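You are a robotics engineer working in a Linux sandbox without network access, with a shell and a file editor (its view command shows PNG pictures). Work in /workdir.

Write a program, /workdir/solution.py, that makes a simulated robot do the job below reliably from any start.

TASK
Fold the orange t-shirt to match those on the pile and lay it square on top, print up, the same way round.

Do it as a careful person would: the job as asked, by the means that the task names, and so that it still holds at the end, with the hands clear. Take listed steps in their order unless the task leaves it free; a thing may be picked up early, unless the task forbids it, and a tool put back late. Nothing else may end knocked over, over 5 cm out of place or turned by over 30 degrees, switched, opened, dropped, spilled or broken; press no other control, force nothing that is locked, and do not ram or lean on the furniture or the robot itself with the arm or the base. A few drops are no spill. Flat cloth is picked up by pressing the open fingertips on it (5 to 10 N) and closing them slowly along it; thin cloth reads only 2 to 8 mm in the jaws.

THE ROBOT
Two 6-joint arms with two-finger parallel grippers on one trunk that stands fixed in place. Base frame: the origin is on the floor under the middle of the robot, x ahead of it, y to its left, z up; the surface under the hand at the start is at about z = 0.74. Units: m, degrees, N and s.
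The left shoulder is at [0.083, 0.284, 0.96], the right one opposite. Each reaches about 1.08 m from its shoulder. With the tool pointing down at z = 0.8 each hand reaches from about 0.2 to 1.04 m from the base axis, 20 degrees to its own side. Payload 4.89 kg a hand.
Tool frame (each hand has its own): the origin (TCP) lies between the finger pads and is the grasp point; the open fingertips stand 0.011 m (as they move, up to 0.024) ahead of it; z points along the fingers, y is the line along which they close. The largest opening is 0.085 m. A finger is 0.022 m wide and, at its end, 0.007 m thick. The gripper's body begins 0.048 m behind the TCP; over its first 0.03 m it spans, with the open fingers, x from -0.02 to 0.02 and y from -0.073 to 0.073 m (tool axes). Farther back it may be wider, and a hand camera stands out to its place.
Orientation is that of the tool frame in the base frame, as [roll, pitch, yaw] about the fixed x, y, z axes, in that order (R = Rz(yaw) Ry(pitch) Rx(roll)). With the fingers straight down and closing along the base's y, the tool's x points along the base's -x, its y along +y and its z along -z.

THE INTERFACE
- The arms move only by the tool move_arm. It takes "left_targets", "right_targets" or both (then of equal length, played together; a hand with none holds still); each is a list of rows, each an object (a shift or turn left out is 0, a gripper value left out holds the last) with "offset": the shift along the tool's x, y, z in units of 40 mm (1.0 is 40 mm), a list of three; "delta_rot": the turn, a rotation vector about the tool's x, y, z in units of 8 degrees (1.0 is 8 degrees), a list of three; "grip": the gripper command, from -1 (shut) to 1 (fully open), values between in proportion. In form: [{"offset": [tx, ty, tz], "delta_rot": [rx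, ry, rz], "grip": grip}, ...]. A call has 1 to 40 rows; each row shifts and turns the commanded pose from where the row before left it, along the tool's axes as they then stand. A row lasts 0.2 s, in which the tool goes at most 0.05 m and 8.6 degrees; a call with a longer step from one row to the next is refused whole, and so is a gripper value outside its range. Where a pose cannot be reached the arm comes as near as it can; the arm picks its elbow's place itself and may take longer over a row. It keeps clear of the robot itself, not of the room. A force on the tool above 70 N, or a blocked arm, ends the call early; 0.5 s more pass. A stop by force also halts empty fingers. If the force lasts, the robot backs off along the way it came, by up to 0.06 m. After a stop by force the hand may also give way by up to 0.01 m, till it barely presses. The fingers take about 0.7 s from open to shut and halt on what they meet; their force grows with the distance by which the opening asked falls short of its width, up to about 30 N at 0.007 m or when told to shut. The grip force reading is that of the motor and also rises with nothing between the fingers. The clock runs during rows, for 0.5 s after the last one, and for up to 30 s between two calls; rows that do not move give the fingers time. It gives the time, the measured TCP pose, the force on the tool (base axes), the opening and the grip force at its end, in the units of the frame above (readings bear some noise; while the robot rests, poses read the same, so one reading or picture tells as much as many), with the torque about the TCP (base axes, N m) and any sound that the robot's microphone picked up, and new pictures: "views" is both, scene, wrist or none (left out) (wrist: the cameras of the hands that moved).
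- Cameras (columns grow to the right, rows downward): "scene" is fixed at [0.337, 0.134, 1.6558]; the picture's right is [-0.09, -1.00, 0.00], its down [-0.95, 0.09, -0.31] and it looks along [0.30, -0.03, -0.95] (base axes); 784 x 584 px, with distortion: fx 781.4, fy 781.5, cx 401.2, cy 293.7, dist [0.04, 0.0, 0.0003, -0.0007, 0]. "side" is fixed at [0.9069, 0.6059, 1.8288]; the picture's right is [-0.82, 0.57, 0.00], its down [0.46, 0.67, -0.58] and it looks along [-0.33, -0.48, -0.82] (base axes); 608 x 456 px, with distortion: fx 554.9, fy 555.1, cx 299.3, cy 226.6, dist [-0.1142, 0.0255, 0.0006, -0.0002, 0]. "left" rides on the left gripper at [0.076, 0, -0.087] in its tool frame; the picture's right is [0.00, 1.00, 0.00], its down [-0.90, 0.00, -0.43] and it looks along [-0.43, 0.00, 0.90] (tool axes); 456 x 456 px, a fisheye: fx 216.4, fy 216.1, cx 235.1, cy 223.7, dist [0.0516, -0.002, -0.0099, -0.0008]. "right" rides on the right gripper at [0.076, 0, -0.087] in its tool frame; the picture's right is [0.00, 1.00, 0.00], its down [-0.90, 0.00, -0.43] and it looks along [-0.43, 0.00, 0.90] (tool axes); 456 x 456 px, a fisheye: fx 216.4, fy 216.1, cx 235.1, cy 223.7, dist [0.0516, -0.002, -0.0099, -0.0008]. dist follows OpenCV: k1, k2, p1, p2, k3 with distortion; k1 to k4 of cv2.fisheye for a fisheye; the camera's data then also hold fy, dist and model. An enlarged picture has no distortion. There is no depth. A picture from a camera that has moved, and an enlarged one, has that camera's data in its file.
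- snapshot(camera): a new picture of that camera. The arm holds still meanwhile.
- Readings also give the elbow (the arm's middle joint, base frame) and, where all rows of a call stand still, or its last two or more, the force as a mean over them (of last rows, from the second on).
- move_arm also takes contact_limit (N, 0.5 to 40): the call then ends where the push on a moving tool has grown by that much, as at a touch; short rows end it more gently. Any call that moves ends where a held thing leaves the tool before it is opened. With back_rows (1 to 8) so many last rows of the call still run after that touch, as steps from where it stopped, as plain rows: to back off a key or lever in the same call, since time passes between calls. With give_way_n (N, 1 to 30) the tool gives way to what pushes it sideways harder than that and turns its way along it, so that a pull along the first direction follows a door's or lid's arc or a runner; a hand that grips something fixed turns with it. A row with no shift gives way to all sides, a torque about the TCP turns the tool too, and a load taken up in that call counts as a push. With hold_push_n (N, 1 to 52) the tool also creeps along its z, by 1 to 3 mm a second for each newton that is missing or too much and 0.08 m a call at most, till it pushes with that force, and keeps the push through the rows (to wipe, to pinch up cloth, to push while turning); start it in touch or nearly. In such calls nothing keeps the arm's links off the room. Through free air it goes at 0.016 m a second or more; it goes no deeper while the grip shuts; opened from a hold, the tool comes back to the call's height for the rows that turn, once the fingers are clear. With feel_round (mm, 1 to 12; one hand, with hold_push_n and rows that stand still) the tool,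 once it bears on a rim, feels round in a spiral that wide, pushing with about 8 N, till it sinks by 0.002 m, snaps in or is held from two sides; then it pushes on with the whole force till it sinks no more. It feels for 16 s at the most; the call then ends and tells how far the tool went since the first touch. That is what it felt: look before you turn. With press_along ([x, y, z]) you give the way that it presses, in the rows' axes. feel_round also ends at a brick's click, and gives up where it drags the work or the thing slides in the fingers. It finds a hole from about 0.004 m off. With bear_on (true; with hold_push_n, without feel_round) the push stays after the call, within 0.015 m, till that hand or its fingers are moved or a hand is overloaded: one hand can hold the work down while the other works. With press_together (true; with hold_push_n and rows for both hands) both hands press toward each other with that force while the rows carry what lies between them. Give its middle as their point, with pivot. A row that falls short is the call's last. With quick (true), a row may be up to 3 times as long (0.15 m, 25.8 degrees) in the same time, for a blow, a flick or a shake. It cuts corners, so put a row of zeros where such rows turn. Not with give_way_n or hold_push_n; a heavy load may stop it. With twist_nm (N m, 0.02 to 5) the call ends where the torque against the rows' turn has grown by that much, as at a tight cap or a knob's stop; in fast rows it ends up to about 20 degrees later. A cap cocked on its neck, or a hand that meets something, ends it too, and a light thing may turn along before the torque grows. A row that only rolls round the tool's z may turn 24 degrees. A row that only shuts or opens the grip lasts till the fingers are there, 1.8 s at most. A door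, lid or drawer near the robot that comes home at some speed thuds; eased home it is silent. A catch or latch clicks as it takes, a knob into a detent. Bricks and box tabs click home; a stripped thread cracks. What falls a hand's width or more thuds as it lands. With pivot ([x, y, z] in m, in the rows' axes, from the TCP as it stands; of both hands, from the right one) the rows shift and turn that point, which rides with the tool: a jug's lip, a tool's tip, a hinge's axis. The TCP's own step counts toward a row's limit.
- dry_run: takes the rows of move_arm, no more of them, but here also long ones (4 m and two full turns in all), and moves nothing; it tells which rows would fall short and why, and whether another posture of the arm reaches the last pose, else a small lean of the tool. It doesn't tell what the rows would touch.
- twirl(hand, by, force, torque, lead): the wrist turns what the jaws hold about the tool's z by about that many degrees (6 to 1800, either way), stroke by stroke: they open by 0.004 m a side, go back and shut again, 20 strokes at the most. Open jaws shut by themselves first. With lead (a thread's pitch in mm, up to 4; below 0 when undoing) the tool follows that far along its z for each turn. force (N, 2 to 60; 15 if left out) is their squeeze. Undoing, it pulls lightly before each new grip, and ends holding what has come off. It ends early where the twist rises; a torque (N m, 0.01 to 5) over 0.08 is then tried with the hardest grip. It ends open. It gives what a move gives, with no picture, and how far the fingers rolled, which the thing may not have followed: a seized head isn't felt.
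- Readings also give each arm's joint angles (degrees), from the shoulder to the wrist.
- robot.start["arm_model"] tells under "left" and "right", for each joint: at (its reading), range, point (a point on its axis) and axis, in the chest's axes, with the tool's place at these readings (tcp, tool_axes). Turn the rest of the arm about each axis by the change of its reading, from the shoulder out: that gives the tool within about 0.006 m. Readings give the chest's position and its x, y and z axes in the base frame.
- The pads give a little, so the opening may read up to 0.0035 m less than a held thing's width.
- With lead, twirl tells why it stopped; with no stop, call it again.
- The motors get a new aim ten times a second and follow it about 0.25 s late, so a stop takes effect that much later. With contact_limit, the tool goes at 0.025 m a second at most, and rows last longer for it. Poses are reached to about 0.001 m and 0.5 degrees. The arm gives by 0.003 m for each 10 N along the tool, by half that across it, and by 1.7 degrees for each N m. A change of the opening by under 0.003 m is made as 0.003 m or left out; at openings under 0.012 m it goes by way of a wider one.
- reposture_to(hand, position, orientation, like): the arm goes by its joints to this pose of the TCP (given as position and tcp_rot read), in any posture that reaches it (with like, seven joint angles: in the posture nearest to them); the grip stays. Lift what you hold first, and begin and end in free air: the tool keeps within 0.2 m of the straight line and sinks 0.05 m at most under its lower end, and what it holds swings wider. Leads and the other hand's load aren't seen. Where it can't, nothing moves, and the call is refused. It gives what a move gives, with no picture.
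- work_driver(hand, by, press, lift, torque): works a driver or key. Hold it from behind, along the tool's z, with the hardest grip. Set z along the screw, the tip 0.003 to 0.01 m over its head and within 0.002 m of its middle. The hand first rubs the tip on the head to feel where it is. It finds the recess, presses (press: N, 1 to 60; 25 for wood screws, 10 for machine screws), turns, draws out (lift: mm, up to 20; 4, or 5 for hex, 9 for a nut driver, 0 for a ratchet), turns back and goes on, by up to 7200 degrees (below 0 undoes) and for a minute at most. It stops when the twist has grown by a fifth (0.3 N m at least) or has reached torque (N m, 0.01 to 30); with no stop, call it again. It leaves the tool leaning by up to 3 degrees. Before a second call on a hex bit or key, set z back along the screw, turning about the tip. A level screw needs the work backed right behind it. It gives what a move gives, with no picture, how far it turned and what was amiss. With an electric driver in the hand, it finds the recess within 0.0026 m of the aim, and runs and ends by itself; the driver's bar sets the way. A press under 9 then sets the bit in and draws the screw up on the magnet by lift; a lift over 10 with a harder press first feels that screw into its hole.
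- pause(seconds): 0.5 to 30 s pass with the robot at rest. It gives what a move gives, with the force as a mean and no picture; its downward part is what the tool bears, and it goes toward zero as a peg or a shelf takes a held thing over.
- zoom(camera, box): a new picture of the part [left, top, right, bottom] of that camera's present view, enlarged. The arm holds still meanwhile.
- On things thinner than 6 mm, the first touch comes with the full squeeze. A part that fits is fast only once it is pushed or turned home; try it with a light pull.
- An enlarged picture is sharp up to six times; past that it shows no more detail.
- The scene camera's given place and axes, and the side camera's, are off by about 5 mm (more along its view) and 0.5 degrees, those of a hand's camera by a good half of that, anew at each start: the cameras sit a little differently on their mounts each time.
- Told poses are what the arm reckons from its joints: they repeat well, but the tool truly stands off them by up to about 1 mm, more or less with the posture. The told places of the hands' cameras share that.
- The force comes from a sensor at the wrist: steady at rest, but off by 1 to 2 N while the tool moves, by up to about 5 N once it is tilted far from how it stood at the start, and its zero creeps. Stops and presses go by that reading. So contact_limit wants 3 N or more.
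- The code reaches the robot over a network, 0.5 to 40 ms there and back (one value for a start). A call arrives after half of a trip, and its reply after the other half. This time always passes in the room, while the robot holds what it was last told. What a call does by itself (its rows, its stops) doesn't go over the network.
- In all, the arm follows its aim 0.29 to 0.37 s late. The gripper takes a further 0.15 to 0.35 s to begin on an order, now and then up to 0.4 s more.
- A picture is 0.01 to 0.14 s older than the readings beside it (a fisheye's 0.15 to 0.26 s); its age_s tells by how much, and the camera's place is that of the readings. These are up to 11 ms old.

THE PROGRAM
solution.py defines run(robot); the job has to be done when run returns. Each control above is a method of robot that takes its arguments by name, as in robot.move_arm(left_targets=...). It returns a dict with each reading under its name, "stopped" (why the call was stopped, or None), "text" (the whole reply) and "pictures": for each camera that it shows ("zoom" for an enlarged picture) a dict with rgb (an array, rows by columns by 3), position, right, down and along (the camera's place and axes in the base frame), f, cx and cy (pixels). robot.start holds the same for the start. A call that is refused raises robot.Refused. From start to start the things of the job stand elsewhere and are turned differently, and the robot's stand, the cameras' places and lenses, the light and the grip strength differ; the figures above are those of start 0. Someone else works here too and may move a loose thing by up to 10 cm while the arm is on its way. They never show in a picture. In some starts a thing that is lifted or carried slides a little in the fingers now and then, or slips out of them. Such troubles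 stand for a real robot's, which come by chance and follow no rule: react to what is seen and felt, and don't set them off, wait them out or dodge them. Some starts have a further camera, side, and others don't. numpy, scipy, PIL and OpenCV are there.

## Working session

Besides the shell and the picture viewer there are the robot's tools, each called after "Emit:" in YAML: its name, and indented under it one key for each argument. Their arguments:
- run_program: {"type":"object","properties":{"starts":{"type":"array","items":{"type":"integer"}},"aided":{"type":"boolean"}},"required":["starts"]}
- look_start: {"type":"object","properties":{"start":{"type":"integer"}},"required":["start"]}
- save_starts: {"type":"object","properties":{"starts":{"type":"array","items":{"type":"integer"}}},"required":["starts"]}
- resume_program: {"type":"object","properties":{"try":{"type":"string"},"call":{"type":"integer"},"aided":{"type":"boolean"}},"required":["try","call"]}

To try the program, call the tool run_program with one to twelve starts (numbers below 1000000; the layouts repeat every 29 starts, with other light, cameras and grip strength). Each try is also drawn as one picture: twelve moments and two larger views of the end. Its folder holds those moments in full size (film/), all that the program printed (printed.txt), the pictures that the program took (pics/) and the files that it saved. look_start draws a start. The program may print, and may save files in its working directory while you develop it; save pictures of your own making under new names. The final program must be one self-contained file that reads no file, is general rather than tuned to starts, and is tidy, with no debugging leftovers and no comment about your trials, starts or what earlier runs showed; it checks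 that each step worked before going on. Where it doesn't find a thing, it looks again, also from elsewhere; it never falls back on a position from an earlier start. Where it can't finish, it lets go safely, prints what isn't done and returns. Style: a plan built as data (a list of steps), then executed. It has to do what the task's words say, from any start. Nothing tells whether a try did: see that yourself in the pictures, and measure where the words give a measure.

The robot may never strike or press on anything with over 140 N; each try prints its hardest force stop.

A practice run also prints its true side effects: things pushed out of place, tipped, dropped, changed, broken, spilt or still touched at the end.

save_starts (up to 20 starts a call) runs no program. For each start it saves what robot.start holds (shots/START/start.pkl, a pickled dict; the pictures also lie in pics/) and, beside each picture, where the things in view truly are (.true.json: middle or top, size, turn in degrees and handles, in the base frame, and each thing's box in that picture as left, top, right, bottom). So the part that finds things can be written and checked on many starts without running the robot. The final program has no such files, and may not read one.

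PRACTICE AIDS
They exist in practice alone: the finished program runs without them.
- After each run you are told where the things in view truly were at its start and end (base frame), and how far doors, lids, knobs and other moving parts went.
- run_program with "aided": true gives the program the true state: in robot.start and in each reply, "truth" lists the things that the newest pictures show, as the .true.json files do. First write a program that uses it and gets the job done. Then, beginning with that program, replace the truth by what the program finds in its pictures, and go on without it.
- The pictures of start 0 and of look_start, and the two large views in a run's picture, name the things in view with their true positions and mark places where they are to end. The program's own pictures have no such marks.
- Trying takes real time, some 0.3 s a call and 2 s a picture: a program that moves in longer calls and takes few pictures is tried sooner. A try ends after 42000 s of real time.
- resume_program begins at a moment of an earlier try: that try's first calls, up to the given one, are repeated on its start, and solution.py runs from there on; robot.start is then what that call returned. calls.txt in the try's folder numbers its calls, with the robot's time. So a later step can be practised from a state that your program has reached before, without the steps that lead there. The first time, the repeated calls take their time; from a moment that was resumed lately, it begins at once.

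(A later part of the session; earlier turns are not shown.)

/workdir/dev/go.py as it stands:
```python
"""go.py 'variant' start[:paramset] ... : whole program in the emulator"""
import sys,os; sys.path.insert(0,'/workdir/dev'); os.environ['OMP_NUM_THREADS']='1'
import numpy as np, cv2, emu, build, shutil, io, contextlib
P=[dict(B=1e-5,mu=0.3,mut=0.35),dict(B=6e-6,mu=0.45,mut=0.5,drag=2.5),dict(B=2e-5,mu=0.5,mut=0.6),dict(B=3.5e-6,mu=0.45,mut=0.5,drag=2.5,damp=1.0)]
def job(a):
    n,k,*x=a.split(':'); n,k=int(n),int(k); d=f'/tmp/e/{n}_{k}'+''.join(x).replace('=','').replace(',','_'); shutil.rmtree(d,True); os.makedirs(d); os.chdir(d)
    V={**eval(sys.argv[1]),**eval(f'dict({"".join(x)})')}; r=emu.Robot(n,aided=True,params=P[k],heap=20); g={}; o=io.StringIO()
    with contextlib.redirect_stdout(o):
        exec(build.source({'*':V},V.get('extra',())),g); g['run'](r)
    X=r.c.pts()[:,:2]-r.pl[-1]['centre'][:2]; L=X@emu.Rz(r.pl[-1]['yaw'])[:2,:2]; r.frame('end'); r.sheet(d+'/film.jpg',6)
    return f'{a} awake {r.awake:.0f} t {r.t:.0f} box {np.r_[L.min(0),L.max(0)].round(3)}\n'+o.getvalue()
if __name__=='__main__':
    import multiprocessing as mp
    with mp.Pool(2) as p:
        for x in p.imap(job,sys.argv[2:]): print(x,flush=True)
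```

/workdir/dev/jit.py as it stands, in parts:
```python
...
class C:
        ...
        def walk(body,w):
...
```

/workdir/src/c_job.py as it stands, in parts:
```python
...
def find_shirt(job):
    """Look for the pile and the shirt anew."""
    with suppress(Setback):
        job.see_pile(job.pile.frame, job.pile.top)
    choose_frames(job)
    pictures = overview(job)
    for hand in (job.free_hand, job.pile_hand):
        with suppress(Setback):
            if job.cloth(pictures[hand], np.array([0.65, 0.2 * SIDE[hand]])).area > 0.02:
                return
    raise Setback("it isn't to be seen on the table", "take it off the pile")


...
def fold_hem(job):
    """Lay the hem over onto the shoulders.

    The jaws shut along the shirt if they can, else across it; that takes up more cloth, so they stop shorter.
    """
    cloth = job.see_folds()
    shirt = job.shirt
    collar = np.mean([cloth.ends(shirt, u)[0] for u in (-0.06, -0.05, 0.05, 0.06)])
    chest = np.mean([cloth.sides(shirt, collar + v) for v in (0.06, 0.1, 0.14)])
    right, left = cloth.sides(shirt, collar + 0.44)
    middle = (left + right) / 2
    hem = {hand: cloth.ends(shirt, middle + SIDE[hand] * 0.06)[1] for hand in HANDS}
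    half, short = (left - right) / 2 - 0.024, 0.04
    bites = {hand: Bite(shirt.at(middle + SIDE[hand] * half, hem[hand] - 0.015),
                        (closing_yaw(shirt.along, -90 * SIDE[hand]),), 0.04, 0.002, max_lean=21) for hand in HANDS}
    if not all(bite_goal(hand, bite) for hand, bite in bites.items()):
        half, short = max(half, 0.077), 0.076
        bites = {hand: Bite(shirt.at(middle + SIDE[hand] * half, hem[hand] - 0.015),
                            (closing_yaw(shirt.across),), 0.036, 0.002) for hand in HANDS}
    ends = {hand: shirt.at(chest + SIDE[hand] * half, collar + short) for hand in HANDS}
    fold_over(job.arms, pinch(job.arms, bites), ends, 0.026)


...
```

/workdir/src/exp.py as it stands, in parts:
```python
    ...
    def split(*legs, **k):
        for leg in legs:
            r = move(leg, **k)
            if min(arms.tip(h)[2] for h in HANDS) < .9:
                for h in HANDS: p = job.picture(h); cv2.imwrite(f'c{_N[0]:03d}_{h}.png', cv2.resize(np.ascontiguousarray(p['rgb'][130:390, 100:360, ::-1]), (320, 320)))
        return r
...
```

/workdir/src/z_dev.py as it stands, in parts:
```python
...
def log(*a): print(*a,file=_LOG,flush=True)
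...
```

View /workdir/view/a.jpg

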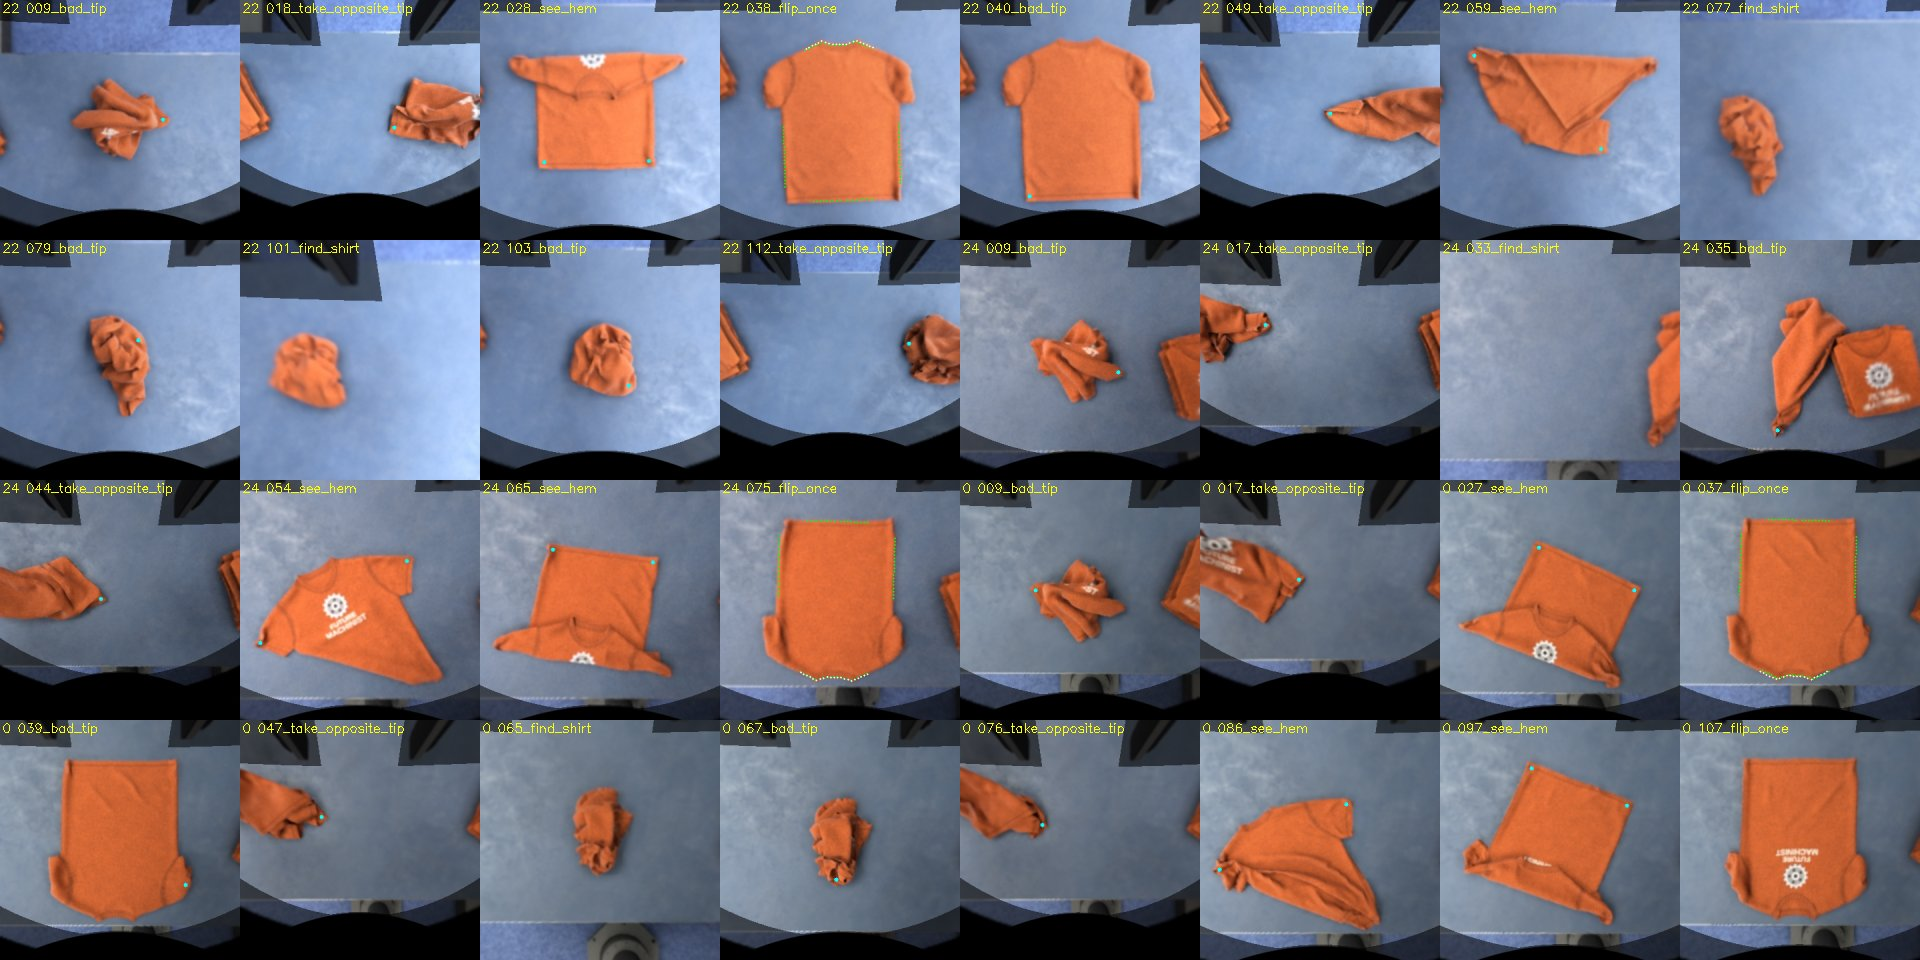

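```bash
cd /workdir; python3 - <<'E'
p='src/c_job.py'; s=open(p).read()
s=s.replace('''    """Look for the pile and the shirt anew."""
''','''    """Look for the pile and the shirt anew."""
    job.to_tip = None
''')
open(p,'w').write(s)
import glob,re,numpy as np
for f in sorted(glob.glob('/workdir/runs/01[678]_start*/log.txt')+glob.glob('/workdir/runs/029_start*/log.txt')):
    L=open(f).read(); b=re.findall(r'bundle (\[.*\])',L); h=re.findall(r"== fold_hem.*?bites (\{.*?\})",L,re.S); st=re.findall(r'stack \[.*?\] out (\[.*\])',L)
    if b and h:
        b=eval(b[0]); h=eval(h[0]); print(f[14:-8],'yaw',h['left'][1],'w %.3f len %.3f'%(b[0]-b[1],b[3]-b[2]),st[:1])
E
```

```text
016_start11 yaw -97 w 0.220 len 0.221 []
016_start13 yaw -85 w 0.212 len 0.233 []
016_start19 yaw -109 w 0.215 len 0.241 []
016_start26 yaw -111 w 0.212 len 0.249 []
016_start4 yaw -91 w 0.222 len 0.242 []
016_start5 yaw -103 w 0.217 len 0.221 []
016_start6 yaw -111 w 0.232 len 0.236 []
016_start9 yaw -92 w 0.228 len 0.236 []
017_start29 yaw -1 w 0.207 len 0.222 []
017_start31 yaw -2 w 0.223 len 0.218 []
017_start36 yaw -3 w 0.214 len 0.213 []
017_start43 yaw -1 w 0.214 len 0.214 []
017_start47 yaw -1 w 0.209 len 0.218 []
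017_start49 yaw -92 w 0.214 len 0.233 []
017_start50 yaw -92 w 0.210 len 0.230 []
017_start51 yaw -90 w 0.206 len 0.240 []
017_start52 yaw -92 w 0.202 len 0.232 []
017_start53 yaw -92 w 0.219 len 0.235 []
017_start54 yaw 0 w 0.219 len 0.218 []
017_start57 yaw -93 w 0.210 len 0.241 []
018_start2 yaw -1 w 0.201 len 0.226 []
018_start59 yaw -90 w 0.184 len 0.242 []
018_start6 yaw -111 w 0.206 len 0.235 []
018_start61 yaw 0 w 0.196 len 0.216 []
018_start63 yaw -92 w 0.209 len 0.243 []
018_start66 yaw -1 w 0.195 len 0.228 []
018_start68 yaw 0 w 0.204 len 0.214 []
018_start69 yaw 0 w 0.194 len 0.228 []
018_start71 yaw -91 w 0.201 len 0.249 []
018_start77 yaw -110 w 0.194 len 0.237 []
018_start79 yaw -91 w 0.200 len 0.241 []
029_start0 yaw -3 w 0.222 len 0.215 ['[0.015, 0.015, 0.004, 0.002]']
029_start1 yaw -90 w 0.208 len 0.228 ['[0.007, 0.008, 0.004, 0.001]']
029_start10 yaw -1 w 0.218 len 0.221 ['[-0.001, 0.013, -0.0, 0.008]']
029_start25 yaw -1 w 0.213 len 0.214 ['[0.01, 0.01, -0.001, 0.004]']
029_start4 yaw -91 w 0.213 len 0.233 ['[0.011, 0.005, 0.002, 0.011]']
029_start5 yaw -92 w 0.222 len 0.224 ['[0.022, 0.013, 0.008, -0.0]']
029_start6 yaw -110 w 0.215 len 0.234 ['[0.007, 0.012, 0.008, -0.004]']
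029_start7 yaw -1 w 0.217 len 0.216 ['[0.012, 0.017, 0.009, -0.004]']
029_start8 yaw 0 w 0.230 len 0.228 []
```

```bash
cd /workdir; sed -i 's/half, short = max(half, 0.077), 0.076/half, short = max(half, 0.077), 0.086/' src/c_job.py; cat src/a_motion.py src/b_sight.py src/c_job.py > solution.py; awk 'length>120' solution.py; python3 - <<'E'
import ast,re
s=open('/workdir/solution.py').read(); t=ast.parse(s)
names=[n.name for n in ast.walk(t) if isinstance(n,(ast.FunctionDef,ast.ClassDef))]+[x.id for n in t.body if isinstance(n,ast.Assign) for x in ast.walk(n.targets[0]) if isinstance(x,ast.Name)]+[a.asname or a.name for n in t.body if isinstance(n,(ast.Import,ast.ImportFrom)) for a in n.names]
print('unused',[n for n in names if len(re.findall(r'\b'+n+r'\b',s))<2]); print(len(s.split('\n')))
E
sed -n '/^def find_shirt/,/^# ---- folding it/p' solution.py; timeout 550 python3 dev/go.py "dict(setbacks=2,tmax=400)" 1:0 0:0
```

```text
unused []
1320
def find_shirt(job):
    """Look for the pile and the shirt anew."""
    job.to_tip = None
    with suppress(Setback):
        job.see_pile(job.pile.frame, job.pile.top)
    choose_frames(job)
    pictures = overview(job)
    for hand in (job.free_hand, job.pile_hand):
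        with suppress(Setback):
            if job.cloth(pictures[hand], np.array([0.65, 0.2 * SIDE[hand]])).area > 0.02:
                return
    raise Setback("it isn't to be seen on the table", "take it off the pile")


# ---- spreading the shirt

def take_tip(job):
    """Pinch a known tip, else the one that sticks out farthest, unless the hem lies open already."""
    hand = job.free_hand
    cloth = job.see(job.seen.middle, 0.45)
    job.corners = hem_corners(cloth, job.folding)
    if job.corners and job.pulls < MAX_PULLS and job.to_tip is None:
        return "pull it straight"
    offsets = cloth.points - cloth.middle
    preferred = (0, 0.2 * SIDE[hand]) if job.to_tip is None else 3 * job.to_tip
    pinch(job.arms, {hand: job.tip_bite(hand, np.linalg.norm(offsets, axis=1) + offsets @ preferred)})
    job.lays = job.pulls = 0
    job.to_tip = None
    return None


def take_opposite_tip(job):
    """Hang the shirt from the held tip, trail it onto the table and pinch its far end."""
    arms, hand = job.arms, job.free_hand
    down = pointing_down(closing_yaw(job.work.across) - 55)

    def over(u, height):
        return {hand: holding(hand, job.work.at(SIDE[hand] * u, 0.16), TABLE_Z + height, down)}

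    arms.move({hand: arms.raised(hand, 0.2)}, over(-0.25, 0.62))
    arms.move(over(-0.19, 0.56), over(0.1, 0.47), over(0.37, 0.24))
    arms.check_grip([hand])
    middle = job.work.at(-SIDE[hand] * 0.08, 0.16)
    cloth = job.cloth(job.look(job.pile_hand, middle, 0.36, park=False), middle)
    distances = np.linalg.norm(cloth.points - arms.tip(hand)[:2], axis=1)
    pinch(arms, {job.pile_hand: job.tip_bite(job.pile_hand, distances)})


def lay_out(job):
    """Stretch the shirt between the held tips and draw it down onto the table."""
    arms, work = job.arms, job.work
    yaw = closing_yaw(work.across)
    grips = {job.pile_hand: pointing_down(yaw), job.free_hand: pointing_down(yaw - 90)}
    high = TABLE_Z + 0.39
    start = next((v for v in np.arange(0.45, 0.3, -0.01) if all(held(work, 0.54, v, high, grips).values())), 0.3)
    arms.move({hand: arms.raised(hand, 0.12) for hand in HANDS},
              held(work, np.clip(arms.span(), 0.22, 0.47), start, high, grips))
    apart = np.append((DIAGONAL + 0.01 - arms.span()) / 2 * work.across, 0)
    arms.move({hand: arms.shifted(hand, SIDE[hand] * apart) for hand in HANDS}, contact_limit=3)
    arms.check_grip(HANDS)
    path = ((start - 0.1, 0.305, 0.008), (0.1, 0.07, 0.008), (0.07, 0.016, 0.02))
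    arms.move(*[held(work, arms.span() - slack, v, TABLE_Z + height, grips) for v, height, slack in path])
    arms.check_grip(HANDS)
    let_go(arms, HANDS)
    job.lays += 1


def see_hem(job):
    """See that the hem lies open. If the shirt lies doubled instead, take its loose tip and the crease's far end.

    The loose tip has hung lowest, so it is a cuff or a corner of the hem: the one to start anew from.
    """
    cloth = job.see(job.work.at(0, 0.24))
    job.corners = hem_corners(cloth, job.folding)
    if job.corners:
        job.to_tip = None
        return None
    if job.lays >= MAX_LAYS:
        raise Setback("the shirt hasn't come open", "take a tip")
    u, v = job.work.coords(cloth.points)
    hand = "left" if u[v.argmax()] > 0 else "right"
    outward = SIDE[hand] * u
    pinch(job.arms, {hand: job.tip_bite(hand, v + 0.3 * outward),
                     OTHER[hand]: job.tip_bite(OTHER[hand], -outward - 0.5 * v)})
    job.to_tip = unit(SIDE[hand] * job.work.across - 0.6 * job.work.along)
    return "lay it out"


def take_hem(job):
    """Pinch the hem's corners. Gives the span to hold them at."""
    hem = job.corners["left"][0] - job.corners["right"][0]
    yaws = closing_yaw(hem, heading(hem) - 90), closing_yaw(hem[::-1] * (1, -1))
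    pinch(job.arms, {hand: Bite(corner + 0.018 * inward, yaws) for hand, (corner, inward) in job.corners.items()})
    return min(np.linalg.norm(hem), 2 * HEM[0]) - 0.03


def pull_straight(job):
    """Lift the shirt by the hem's corners, so that its creases fall out, and draw it down flat."""
    job.pulls += 1
    arms, span = job.arms, take_hem(job)
    grips = dict.fromkeys(HANDS, pointing_down(closing_yaw(job.folding.across)))
    legs = [held(job.folding, span, v, TABLE_Z + height, grips)
            for v, height in ((-0.056, 0.48), (0.034, 0.43), (0.424, 0.07), (0.454, 0.014))]
    arms.move(legs[0])
    arms.move(*legs[1:])
    arms.check_grip(HANDS)
    let_go(arms, HANDS)


def check_flat(job):
    """See that the shirt lies flat with its print down, and find the line from its neck to its hem.

    To be turned over, it is spread anew from a tip on its other side.
    """
    cloth = job.see(job.folding.at(0, 0.23))
    if cloth.print_area > 0.002:
        job.to_tip = unit([-0.3, SIDE[job.pile_hand]])
        raise Setback("its print is up", "take a tip")
    edges = [COLLAR_EDGE, one_side(SIDE_EDGE, 1), one_side(SIDE_EDGE, -1), HEM_EDGE]
    body = cloth.fit(job.folding, np.hstack(edges))
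    neck = cloth.fit(body, COLLAR_EDGE, 0.02, 8).origin
    job.shirt = Frame(neck, heading(body.at(0, HEM[1]) - neck))
    flat = max(cloth.misfit(body, edge) for edge in edges) < 0.015
    tucked_under = max(cloth.misfit(job.shirt, one_side(SHOULDER_EDGE, side)) for side in (1, -1)) > 0.0075
    job.corners = hem_corners(cloth, job.folding)
    if (tucked_under or not flat) and job.corners and job.pulls < MAX_PULLS:
        return "pull it straight"
    if not flat:
        raise Setback("it is creased", "take a tip")
    return None


# ---- folding it
1:0 awake 228 t 400 box [-0.498  0.128 -0.17   0.631]
Couldn't take the folded shirt: the folded shirt hasn't the pile's size.
Couldn't take the folded shirt: the folded shirt hasn't the pile's size.
Couldn't even the sides: the sides aren't folded in evenly.

0:0 awake 201 t 309 box [-0.748 -0.468 -0.278 -0.191]
  !! call 69 t=121.3 arms 0.009 apart, parts 6,6
  !! call 70 t=123.8 arms 0.004 apart, parts 6,6
  !! call 71 t=125.0 arms 0.004 apart, parts 6,6
  !! call 72 t=125.9 arms 0.004 apart, parts 6,6
Couldn't take the folded shirt: the folded shirt hasn't the pile's size.
Couldn't see that the hem lies open: the shirt hasn't come open.
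Couldn't see that the hem lies open: the shirt hasn't come open.
Couldn't see that the hem lies open: the shirt hasn't come open.
Not done: see that the hem lies open, pull it straight, see that it lies flat, fold one side in, fold the other side in, even the sides, fold the hem up, have the pile within reach, take the folded shirt, lay it on the pile, pat it down, check the pile, leave the pile in its place.
```

```bash
cd /workdir; cat src/a_motion.py src/b_sight.py src/c_job.py > solution.py; cp solution.py dev/solution_032.py; cp -r src dev/src_032; grep -c KEYS solution.py
```

```text
0
```

Emit:
run_program:
  starts: [112,113,114,115,116,117,118,119,120,121,122,123]

```text
start 112: the program ran to its end; ended at 224 s after 130 calls; force stops 0; side effects: none; picture: runs/032_start112/film.png
truly, at the start (base frame, m): orange t-shirt middle [0.738, 0.009, 0.766], its own corners (two of the hem, then the upper outer ends) [[0.68, -0.005, 0.746], [0.714, 0.037, 0.742], [0.743, -0.025, 0.741], [0.76, 0.154, 0.747]], the middle of its top edge [0.784, 0.041, 0.742], 20% lying open; folded orange t-shirt middle [0.761, -0.403, 0.792], turned -99.0 degrees
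truly, at the end (base frame, m): orange t-shirt middle [0.756, -0.406, 0.816], its own corners (two of the hem, then the upper outer ends) [[0.834, -0.361, 0.819], [0.822, -0.505, 0.807], [0.78, -0.461, 0.818], [0.796, -0.358, 0.811]], the middle of its top edge [0.884, -0.428, 0.794], 30% lying open
The shirt reaches at most 2.2 cm over the pile's edges, its print lies 1.1 cm off the middle, and nothing sticks out by more than 0.4 cm.
The shirt reaches at most 2.2 cm over the pile's edges, its print lies 1.1 cm off the middle, and nothing sticks out by more than 0.4 cm.
The shirt is folded and lies on the pile.

start 113: the program ran to its end; ended at 195 s after 107 calls; force stops 0; side effects: none; picture: runs/032_start113/film.png
truly, at the start (base frame, m): orange t-shirt middle [0.556, 0.1, 0.766], its own corners (two of the hem, then the upper outer ends) [[0.51, 0.061, 0.746], [0.521, 0.114, 0.742], [0.575, 0.071, 0.741], [0.511, 0.239, 0.747]], the middle of its top edge [0.583, 0.148, 0.742], 20% lying open; folded orange t-shirt middle [0.593, -0.257, 0.792], turned -64.0 degrees; folded orange t-shirt middle [0.596, -0.251, 0.771], turned -63.0 degrees; folded orange t-shirt middle [0.594, -0.259, 0.75], turned -66.0 degrees
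truly, at the end (base frame, m): orange t-shirt middle [0.585, -0.251, 0.814], its own corners (two of the hem, then the upper outer ends) [[0.65, -0.143, 0.806], [0.713, -0.275, 0.812], [0.635, -0.289, 0.818], [0.574, -0.188, 0.812]], the middle of its top edge [0.698, -0.193, 0.801], 29% lying open
The shirt reaches at most 1.4 cm over the pile's edges, its print lies 0.8 cm off the middle, and nothing sticks out by more than 0.2 cm.
The shirt is folded and lies on the pile.

start 114: the program ran to its end; ended at 193 s after 107 calls; force stops 0; side effects: none; picture: runs/032_start114/film.png
truly, at the start (base frame, m): orange t-shirt middle [0.392, -0.023, 0.766], its own corners (two of the hem, then the upper outer ends) [[0.35, -0.066, 0.746], [0.356, -0.012, 0.742], [0.414, -0.049, 0.741], [0.331, 0.111, 0.747]], the middle of its top edge [0.413, 0.029, 0.742], 20% lying open; folded orange t-shirt middle [0.406, -0.336, 0.792], turned -99.0 degrees; folded orange t-shirt middle [0.411, -0.339, 0.771], turned -98.0 degrees; folded orange t-shirt middle [0.404, -0.346, 0.75], turned -101.0 degrees
truly, at the end (base frame, m): orange t-shirt middle [0.393, -0.34, 0.814], its own corners (two of the hem, then the upper outer ends) [[0.525, -0.293, 0.814], [0.49, -0.391, 0.813], [0.433, -0.372, 0.812], [0.425, -0.286, 0.811]], the middle of its top edge [0.514, -0.377, 0.804], 28% lying open; folded orange t-shirt middle [0.406, -0.336, 0.792], turned -99.0 degrees; folded orange t-shirt middle [0.411, -0.339, 0.771], turned -98.0 degrees; folded orange t-shirt middle [0.404, -0.346, 0.75], turned -101.0 degrees
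The shirt reaches at most 1.5 cm over the pile's edges, its print lies 1.8 cm off the middle, and nothing sticks out by more than 0.4 cm.
The shirt is folded and lies on the pile.

start 115: the program ran to its end; ended at 210 s after 107 calls; force stops 0; side effects: none; picture: runs/032_start115/film.png
truly, at the start (base frame, m): orange t-shirt middle [0.662, 0.147, 0.766], its own corners (two of the hem, then the upper outer ends) [[0.603, 0.136, 0.746], [0.639, 0.176, 0.742], [0.665, 0.112, 0.741], [0.691, 0.29, 0.747]], the middle of its top edge [0.709, 0.176, 0.742], 20% lying open; folded orange t-shirt middle [0.653, -0.3, 0.792], turned -83.0 degrees; folded orange t-shirt middle [0.66, -0.289, 0.771], turned -82.0 degrees; folded orange t-shirt middle [0.655, -0.297, 0.75], turned -85.0 degrees
truly, at the end (base frame, m): orange t-shirt middle [0.653, -0.307, 0.814], its own corners (two of the hem, then the upper outer ends) [[0.748, -0.22, 0.81], [0.755, -0.4, 0.779], [0.681, -0.322, 0.812], [0.673, -0.226, 0.815]], the middle of its top edge [0.777, -0.281, 0.794], 30% lying open
The shirt reaches at most 2.1 cm over the pile's edges, its print lies 0.7 cm off the middle, and nothing sticks out by more than 0.3 cm.
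The shirt is folded and lies on the pile.

start 116: the program ran to its end; ended at 198 s after 105 calls; force stops 0; side effects: none; picture: runs/032_start116/film.png
truly, at the start (base frame, m): orange t-shirt middle [0.629, 0.073, 0.766], its own corners (two of the hem, then the upper outer ends) [[0.57, 0.067, 0.746], [0.609, 0.104, 0.742], [0.629, 0.038, 0.741], [0.67, 0.213, 0.747]], the middle of its top edge [0.679, 0.098, 0.742], 21% lying open; folded orange t-shirt middle [0.668, -0.303, 0.792], turned -117.0 degrees; folded orange t-shirt middle [0.674, -0.298, 0.771], turned -116.0 degrees; folded orange t-shirt middle [0.667, -0.3, 0.75], turned -118.0 degrees
truly, at the end (base frame, m): orange t-shirt middle [0.665, -0.298, 0.814], its own corners (two of the hem, then the upper outer ends) [[0.786, -0.277, 0.81], [0.737, -0.41, 0.807], [0.666, -0.335, 0.809], [0.735, -0.271, 0.81]], the middle of its top edge [0.778, -0.356, 0.799], 30% lying open
The shirt reaches at most 0.9 cm over the pile's edges, its print lies 0.3 cm off the middle, and nothing sticks out by more than 0.5 cm.
The shirt is folded and lies on the pile.

start 117: the program ran to its end; ended at 177 s after 97 calls; force stops 0; side effects: none; picture: runs/032_start117/film.png
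truly, at the start (base frame, m): orange t-shirt middle [0.744, 0.036, 0.766], its own corners (two of the hem, then the upper outer ends) [[0.796, 0.067, 0.746], [0.776, 0.017, 0.742], [0.73, 0.068, 0.741], [0.766, -0.108, 0.747]], the middle of its top edge [0.71, -0.007, 0.742], 20% lying open; folded orange t-shirt middle [0.693, 0.375, 0.792], turned 119.0 degrees; folded orange t-shirt middle [0.692, 0.369, 0.771], turned 120.0 degrees; folded orange t-shirt middle [0.693, 0.377, 0.75], turned 118.0 degrees
truly, at the end (base frame, m): orange t-shirt middle [0.714, 0.385, 0.815], its own corners (two of the hem, then the upper outer ends) [[0.643, 0.271, 0.807], [0.601, 0.361, 0.812], [0.669, 0.405, 0.813], [0.717, 0.338, 0.811]], the middle of its top edge [0.606, 0.319, 0.804], 27% lying open
The shirt reaches at most 1.6 cm over the pile's edges, its print lies 0.4 cm off the middle, and nothing sticks out by more than 0.4 cm.
The shirt is folded and lies on the pile.

start 118: the program ran to its end; ended at 244 s after 132 calls; force stops 0; side effects: none; picture: runs/032_start118/film.png
truly, at the start (base frame, m): orange t-shirt middle [0.691, -0.075, 0.766], its own corners (two of the hem, then the upper outer ends) [[0.631, -0.078, 0.746], [0.672, -0.043, 0.742], [0.688, -0.11, 0.741], [0.739, 0.063, 0.747]], the middle of its top edge [0.742, -0.053, 0.742], 20% lying open; folded orange t-shirt middle [0.795, -0.507, 0.792], turned -95.0 degrees; folded orange t-shirt middle [0.799, -0.505, 0.771], turned -94.0 degrees; folded orange t-shirt middle [0.793, -0.513, 0.75], turned -97.0 degrees
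truly, at the end (base frame, m): orange t-shirt middle [0.797, -0.485, 0.815], its own corners (two of the hem, then the upper outer ends) [[0.903, -0.44, 0.811], [0.868, -0.561, 0.818], [0.828, -0.526, 0.81], [0.824, -0.425, 0.811]], the middle of its top edge [0.924, -0.483, 0.8], 30% lying open
The shirt reaches at most 1.7 cm over the pile's edges, its print lies 1.3 cm off the middle, and nothing sticks out by more than 1.0 cm.
The shirt reaches at most 2.1 cm over the pile's edges, its print lies 1.5 cm off the middle, and nothing sticks out by more than 0.9 cm.
The shirt is folded and lies on the pile.

start 119: the program ran to its end; ended at 193 s after 107 calls; force stops 0; side effects: none; picture: runs/032_start119/film.png
truly, at the start (base frame, m): orange t-shirt middle [0.732, 0.102, 0.766], its own corners (two of the hem, then the upper outer ends) [[0.684, 0.068, 0.746], [0.699, 0.119, 0.742], [0.749, 0.072, 0.741], [0.699, 0.244, 0.747]], the middle of its top edge [0.763, 0.148, 0.742], 20% lying open; folded orange t-shirt middle [0.652, -0.329, 0.792], turned -102.0 degrees; folded orange t-shirt middle [0.656, -0.333, 0.771], turned -100.0 degrees; folded orange t-shirt middle [0.65, -0.337, 0.75], turned -103.0 degrees
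truly, at the end (base frame, m): orange t-shirt middle [0.649, -0.331, 0.814], its own corners (two of the hem, then the upper outer ends) [[0.76, -0.286, 0.811], [0.732, -0.407, 0.808], [0.667, -0.367, 0.807], [0.693, -0.275, 0.811]], the middle of its top edge [0.775, -0.356, 0.792], 30% lying open
The shirt reaches at most 1.0 cm over the pile's edges, its print lies 0.7 cm off the middle, and nothing sticks out by more than 0.3 cm.
The shirt is folded and lies on the pile.

start 120: the program ran to its end; ended at 189 s after 106 calls; force stops 0; side effects: none; picture: runs/032_start120/film.png
truly, at the start (base frame, m): orange t-shirt middle [0.617, 0.024, 0.766], its own corners (two of the hem, then the upper outer ends) [[0.562, 0.0, 0.746], [0.588, 0.047, 0.742], [0.627, -0.009, 0.741], [0.614, 0.17, 0.747]], the middle of its top edge [0.657, 0.063, 0.742], 20% lying open; folded orange t-shirt middle [0.536, -0.309, 0.792], turned -78.0 degrees; folded orange t-shirt middle [0.542, -0.297, 0.771], turned -77.0 degrees; folded orange t-shirt middle [0.538, -0.305, 0.75], turned -79.0 degrees
truly, at the end (base frame, m): orange t-shirt middle [0.528, -0.309, 0.814], its own corners (two of the hem, then the upper outer ends) [[0.617, -0.226, 0.805], [0.643, -0.336, 0.807], [0.574, -0.353, 0.819], [0.542, -0.242, 0.814]], the middle of its top edge [0.655, -0.298, 0.804], 29% lying open; folded orange t-shirt middle [0.536, -0.309, 0.792], turned -78.0 degrees; folded orange t-shirt middle [0.542, -0.297, 0.771], turned -77.0 degrees
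The shirt reaches at most 1.1 cm over the pile's edges, its print lies 1.0 cm off the middle, and nothing sticks out by more than 0.3 cm.
The shirt is folded and lies on the pile.

start 121: the program ran to its end; ended at 197 s after 106 calls; force stops 0; side effects: none; picture: runs/032_start121/film.png
truly, at the start (base frame, m): orange t-shirt middle [0.58, -0.025, 0.766], its own corners (two of the hem, then the upper outer ends) [[0.529, -0.057, 0.746], [0.548, -0.006, 0.742], [0.595, -0.057, 0.741], [0.555, 0.119, 0.747]], the middle of its top edge [0.613, 0.019, 0.742], 20% lying open; folded orange t-shirt middle [0.619, -0.285, 0.792], turned -74.0 degrees; folded orange t-shirt middle [0.624, -0.274, 0.771], turned -73.0 degrees; folded orange t-shirt middle [0.62, -0.28, 0.75], turned -75.0 degrees
truly, at the end (base frame, m): orange t-shirt middle [0.612, -0.29, 0.814], its own corners (two of the hem, then the upper outer ends) [[0.703, -0.211, 0.809], [0.743, -0.301, 0.816], [0.648, -0.363, 0.812], [0.599, -0.229, 0.811]], the middle of its top edge [0.732, -0.256, 0.805], 28% lying open
The shirt reaches at most 1.3 cm over the pile's edges, its print lies 0.7 cm off the middle, and nothing sticks out by more than 0.1 cm.
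The shirt is folded and lies on the pile.

start 122: the program ran to its end; ended at 180 s after 96 calls; force stops 0; side effects: none; picture: runs/032_start122/film.png
truly, at the start (base frame, m): orange t-shirt middle [0.735, -0.163, 0.766], its own corners (two of the hem, then the upper outer ends) [[0.789, -0.138, 0.746], [0.765, -0.186, 0.742], [0.724, -0.13, 0.741], [0.743, -0.309, 0.747]], the middle of its top edge [0.697, -0.203, 0.742], 21% lying open; folded orange t-shirt middle [0.69, 0.235, 0.792], turned 64.0 degrees; folded orange t-shirt middle [0.684, 0.23, 0.771], turned 65.0 degrees; folded orange t-shirt middle [0.692, 0.232, 0.75], turned 62.0 degrees
truly, at the end (base frame, m): orange t-shirt middle [0.684, 0.225, 0.815], its own corners (two of the hem, then the upper outer ends) [[0.554, 0.193, 0.802], [0.618, 0.304, 0.814], [0.681, 0.288, 0.816], [0.642, 0.195, 0.816]], the middle of its top edge [0.576, 0.294, 0.789], 29% lying open
The shirt reaches at most 2.2 cm over the pile's edges, its print lies 0.1 cm off the middle, and nothing sticks out by more than 1.2 cm.
The shirt is folded and lies on the pile.

start 123: the program ran to its end; ended at 237 s after 132 calls; force stops 0; side effects: none; picture: runs/032_start123/film.png
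truly, at the start (base frame, m): orange t-shirt middle [0.776, 0.001, 0.766], its own corners (two of the hem, then the upper outer ends) [[0.731, -0.039, 0.746], [0.741, 0.014, 0.742], [0.796, -0.028, 0.741], [0.728, 0.139, 0.747]], the middle of its top edge [0.802, 0.05, 0.742], 20% lying open; folded orange t-shirt middle [0.778, -0.434, 0.792], turned -117.0 degrees; folded orange t-shirt middle [0.784, -0.429, 0.771], turned -115.0 degrees
truly, at the end (base frame, m): orange t-shirt middle [0.769, -0.428, 0.815], its own corners (two of the hem, then the upper outer ends) [[0.877, -0.422, 0.81], [0.822, -0.532, 0.805], [0.773, -0.47, 0.81], [0.84, -0.389, 0.814]], the middle of its top edge [0.879, -0.492, 0.797], 29% lying open
The shirt reaches at most 0.9 cm over the pile's edges, its print lies 0.6 cm off the middle, and nothing sticks out by more than 0.4 cm.
The shirt reaches at most 0.9 cm over the pile's edges, its print lies 0.6 cm off the middle, and nothing sticks out by more than 0.4 cm.
The shirt is folded and lies on the pile.
```

```bash
cd /workdir; python3 dev/fin.py 032 4 420; cp view/a.jpg view/f032.jpg; cat dev/obl.py | head -30
```

```text
"""obl.py ROUND cols size [starts]: the last but one wrist picture, undistorted round the pile"""
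import sys; sys.path.insert(0,'/workdir/dev')
from fin import *
R,cols,S=sys.argv[1],int(sys.argv[2]),int(sys.argv[3]); ims=[]
for n in sys.argv[4:] or sorted([d.split('start')[1] for d in glob.glob(f'/workdir/runs/{R}_start*')],key=int):
    d=f'/workdir/runs/{R}_start{n}'; t=truepile(n); c=np.array((t.get('middle') or t.get('centre'))[:2]); fr=Frame(c,t['yaw']-90)
    p=load(sorted(glob.glob(d+'/pics/*_left.png')+glob.glob(d+'/pics/*_right.png'))[-2]); H=.17
    g=(np.arange(S)+.5)/S*2*H-H; V,U=np.meshgrid(g,g,indexing='ij'); right=direction_of(fr.angle+90)
    xy=c+U[...,None]*right+V[...,None]*fr.along; col,row,_=project(p,np.dstack([xy,np.full((S,S),.812)]))
    im=cv2.remap(np.ascontiguousarray(p['rgb'][...,::-1]),col.astype('f4'),row.astype('f4'),cv2.INTER_CUBIC)
    cv2.putText(im,f'{n}',(2,14),0,.5,(0,255,255),1); ims.append(im)
ims+=[ims[0]*0]*(-len(ims)%cols); cv2.imwrite('/workdir/view/a.jpg',np.vstack([np.hstack(ims[i:i+cols]) for i in range(0,len(ims),cols)]),[1,88])
```

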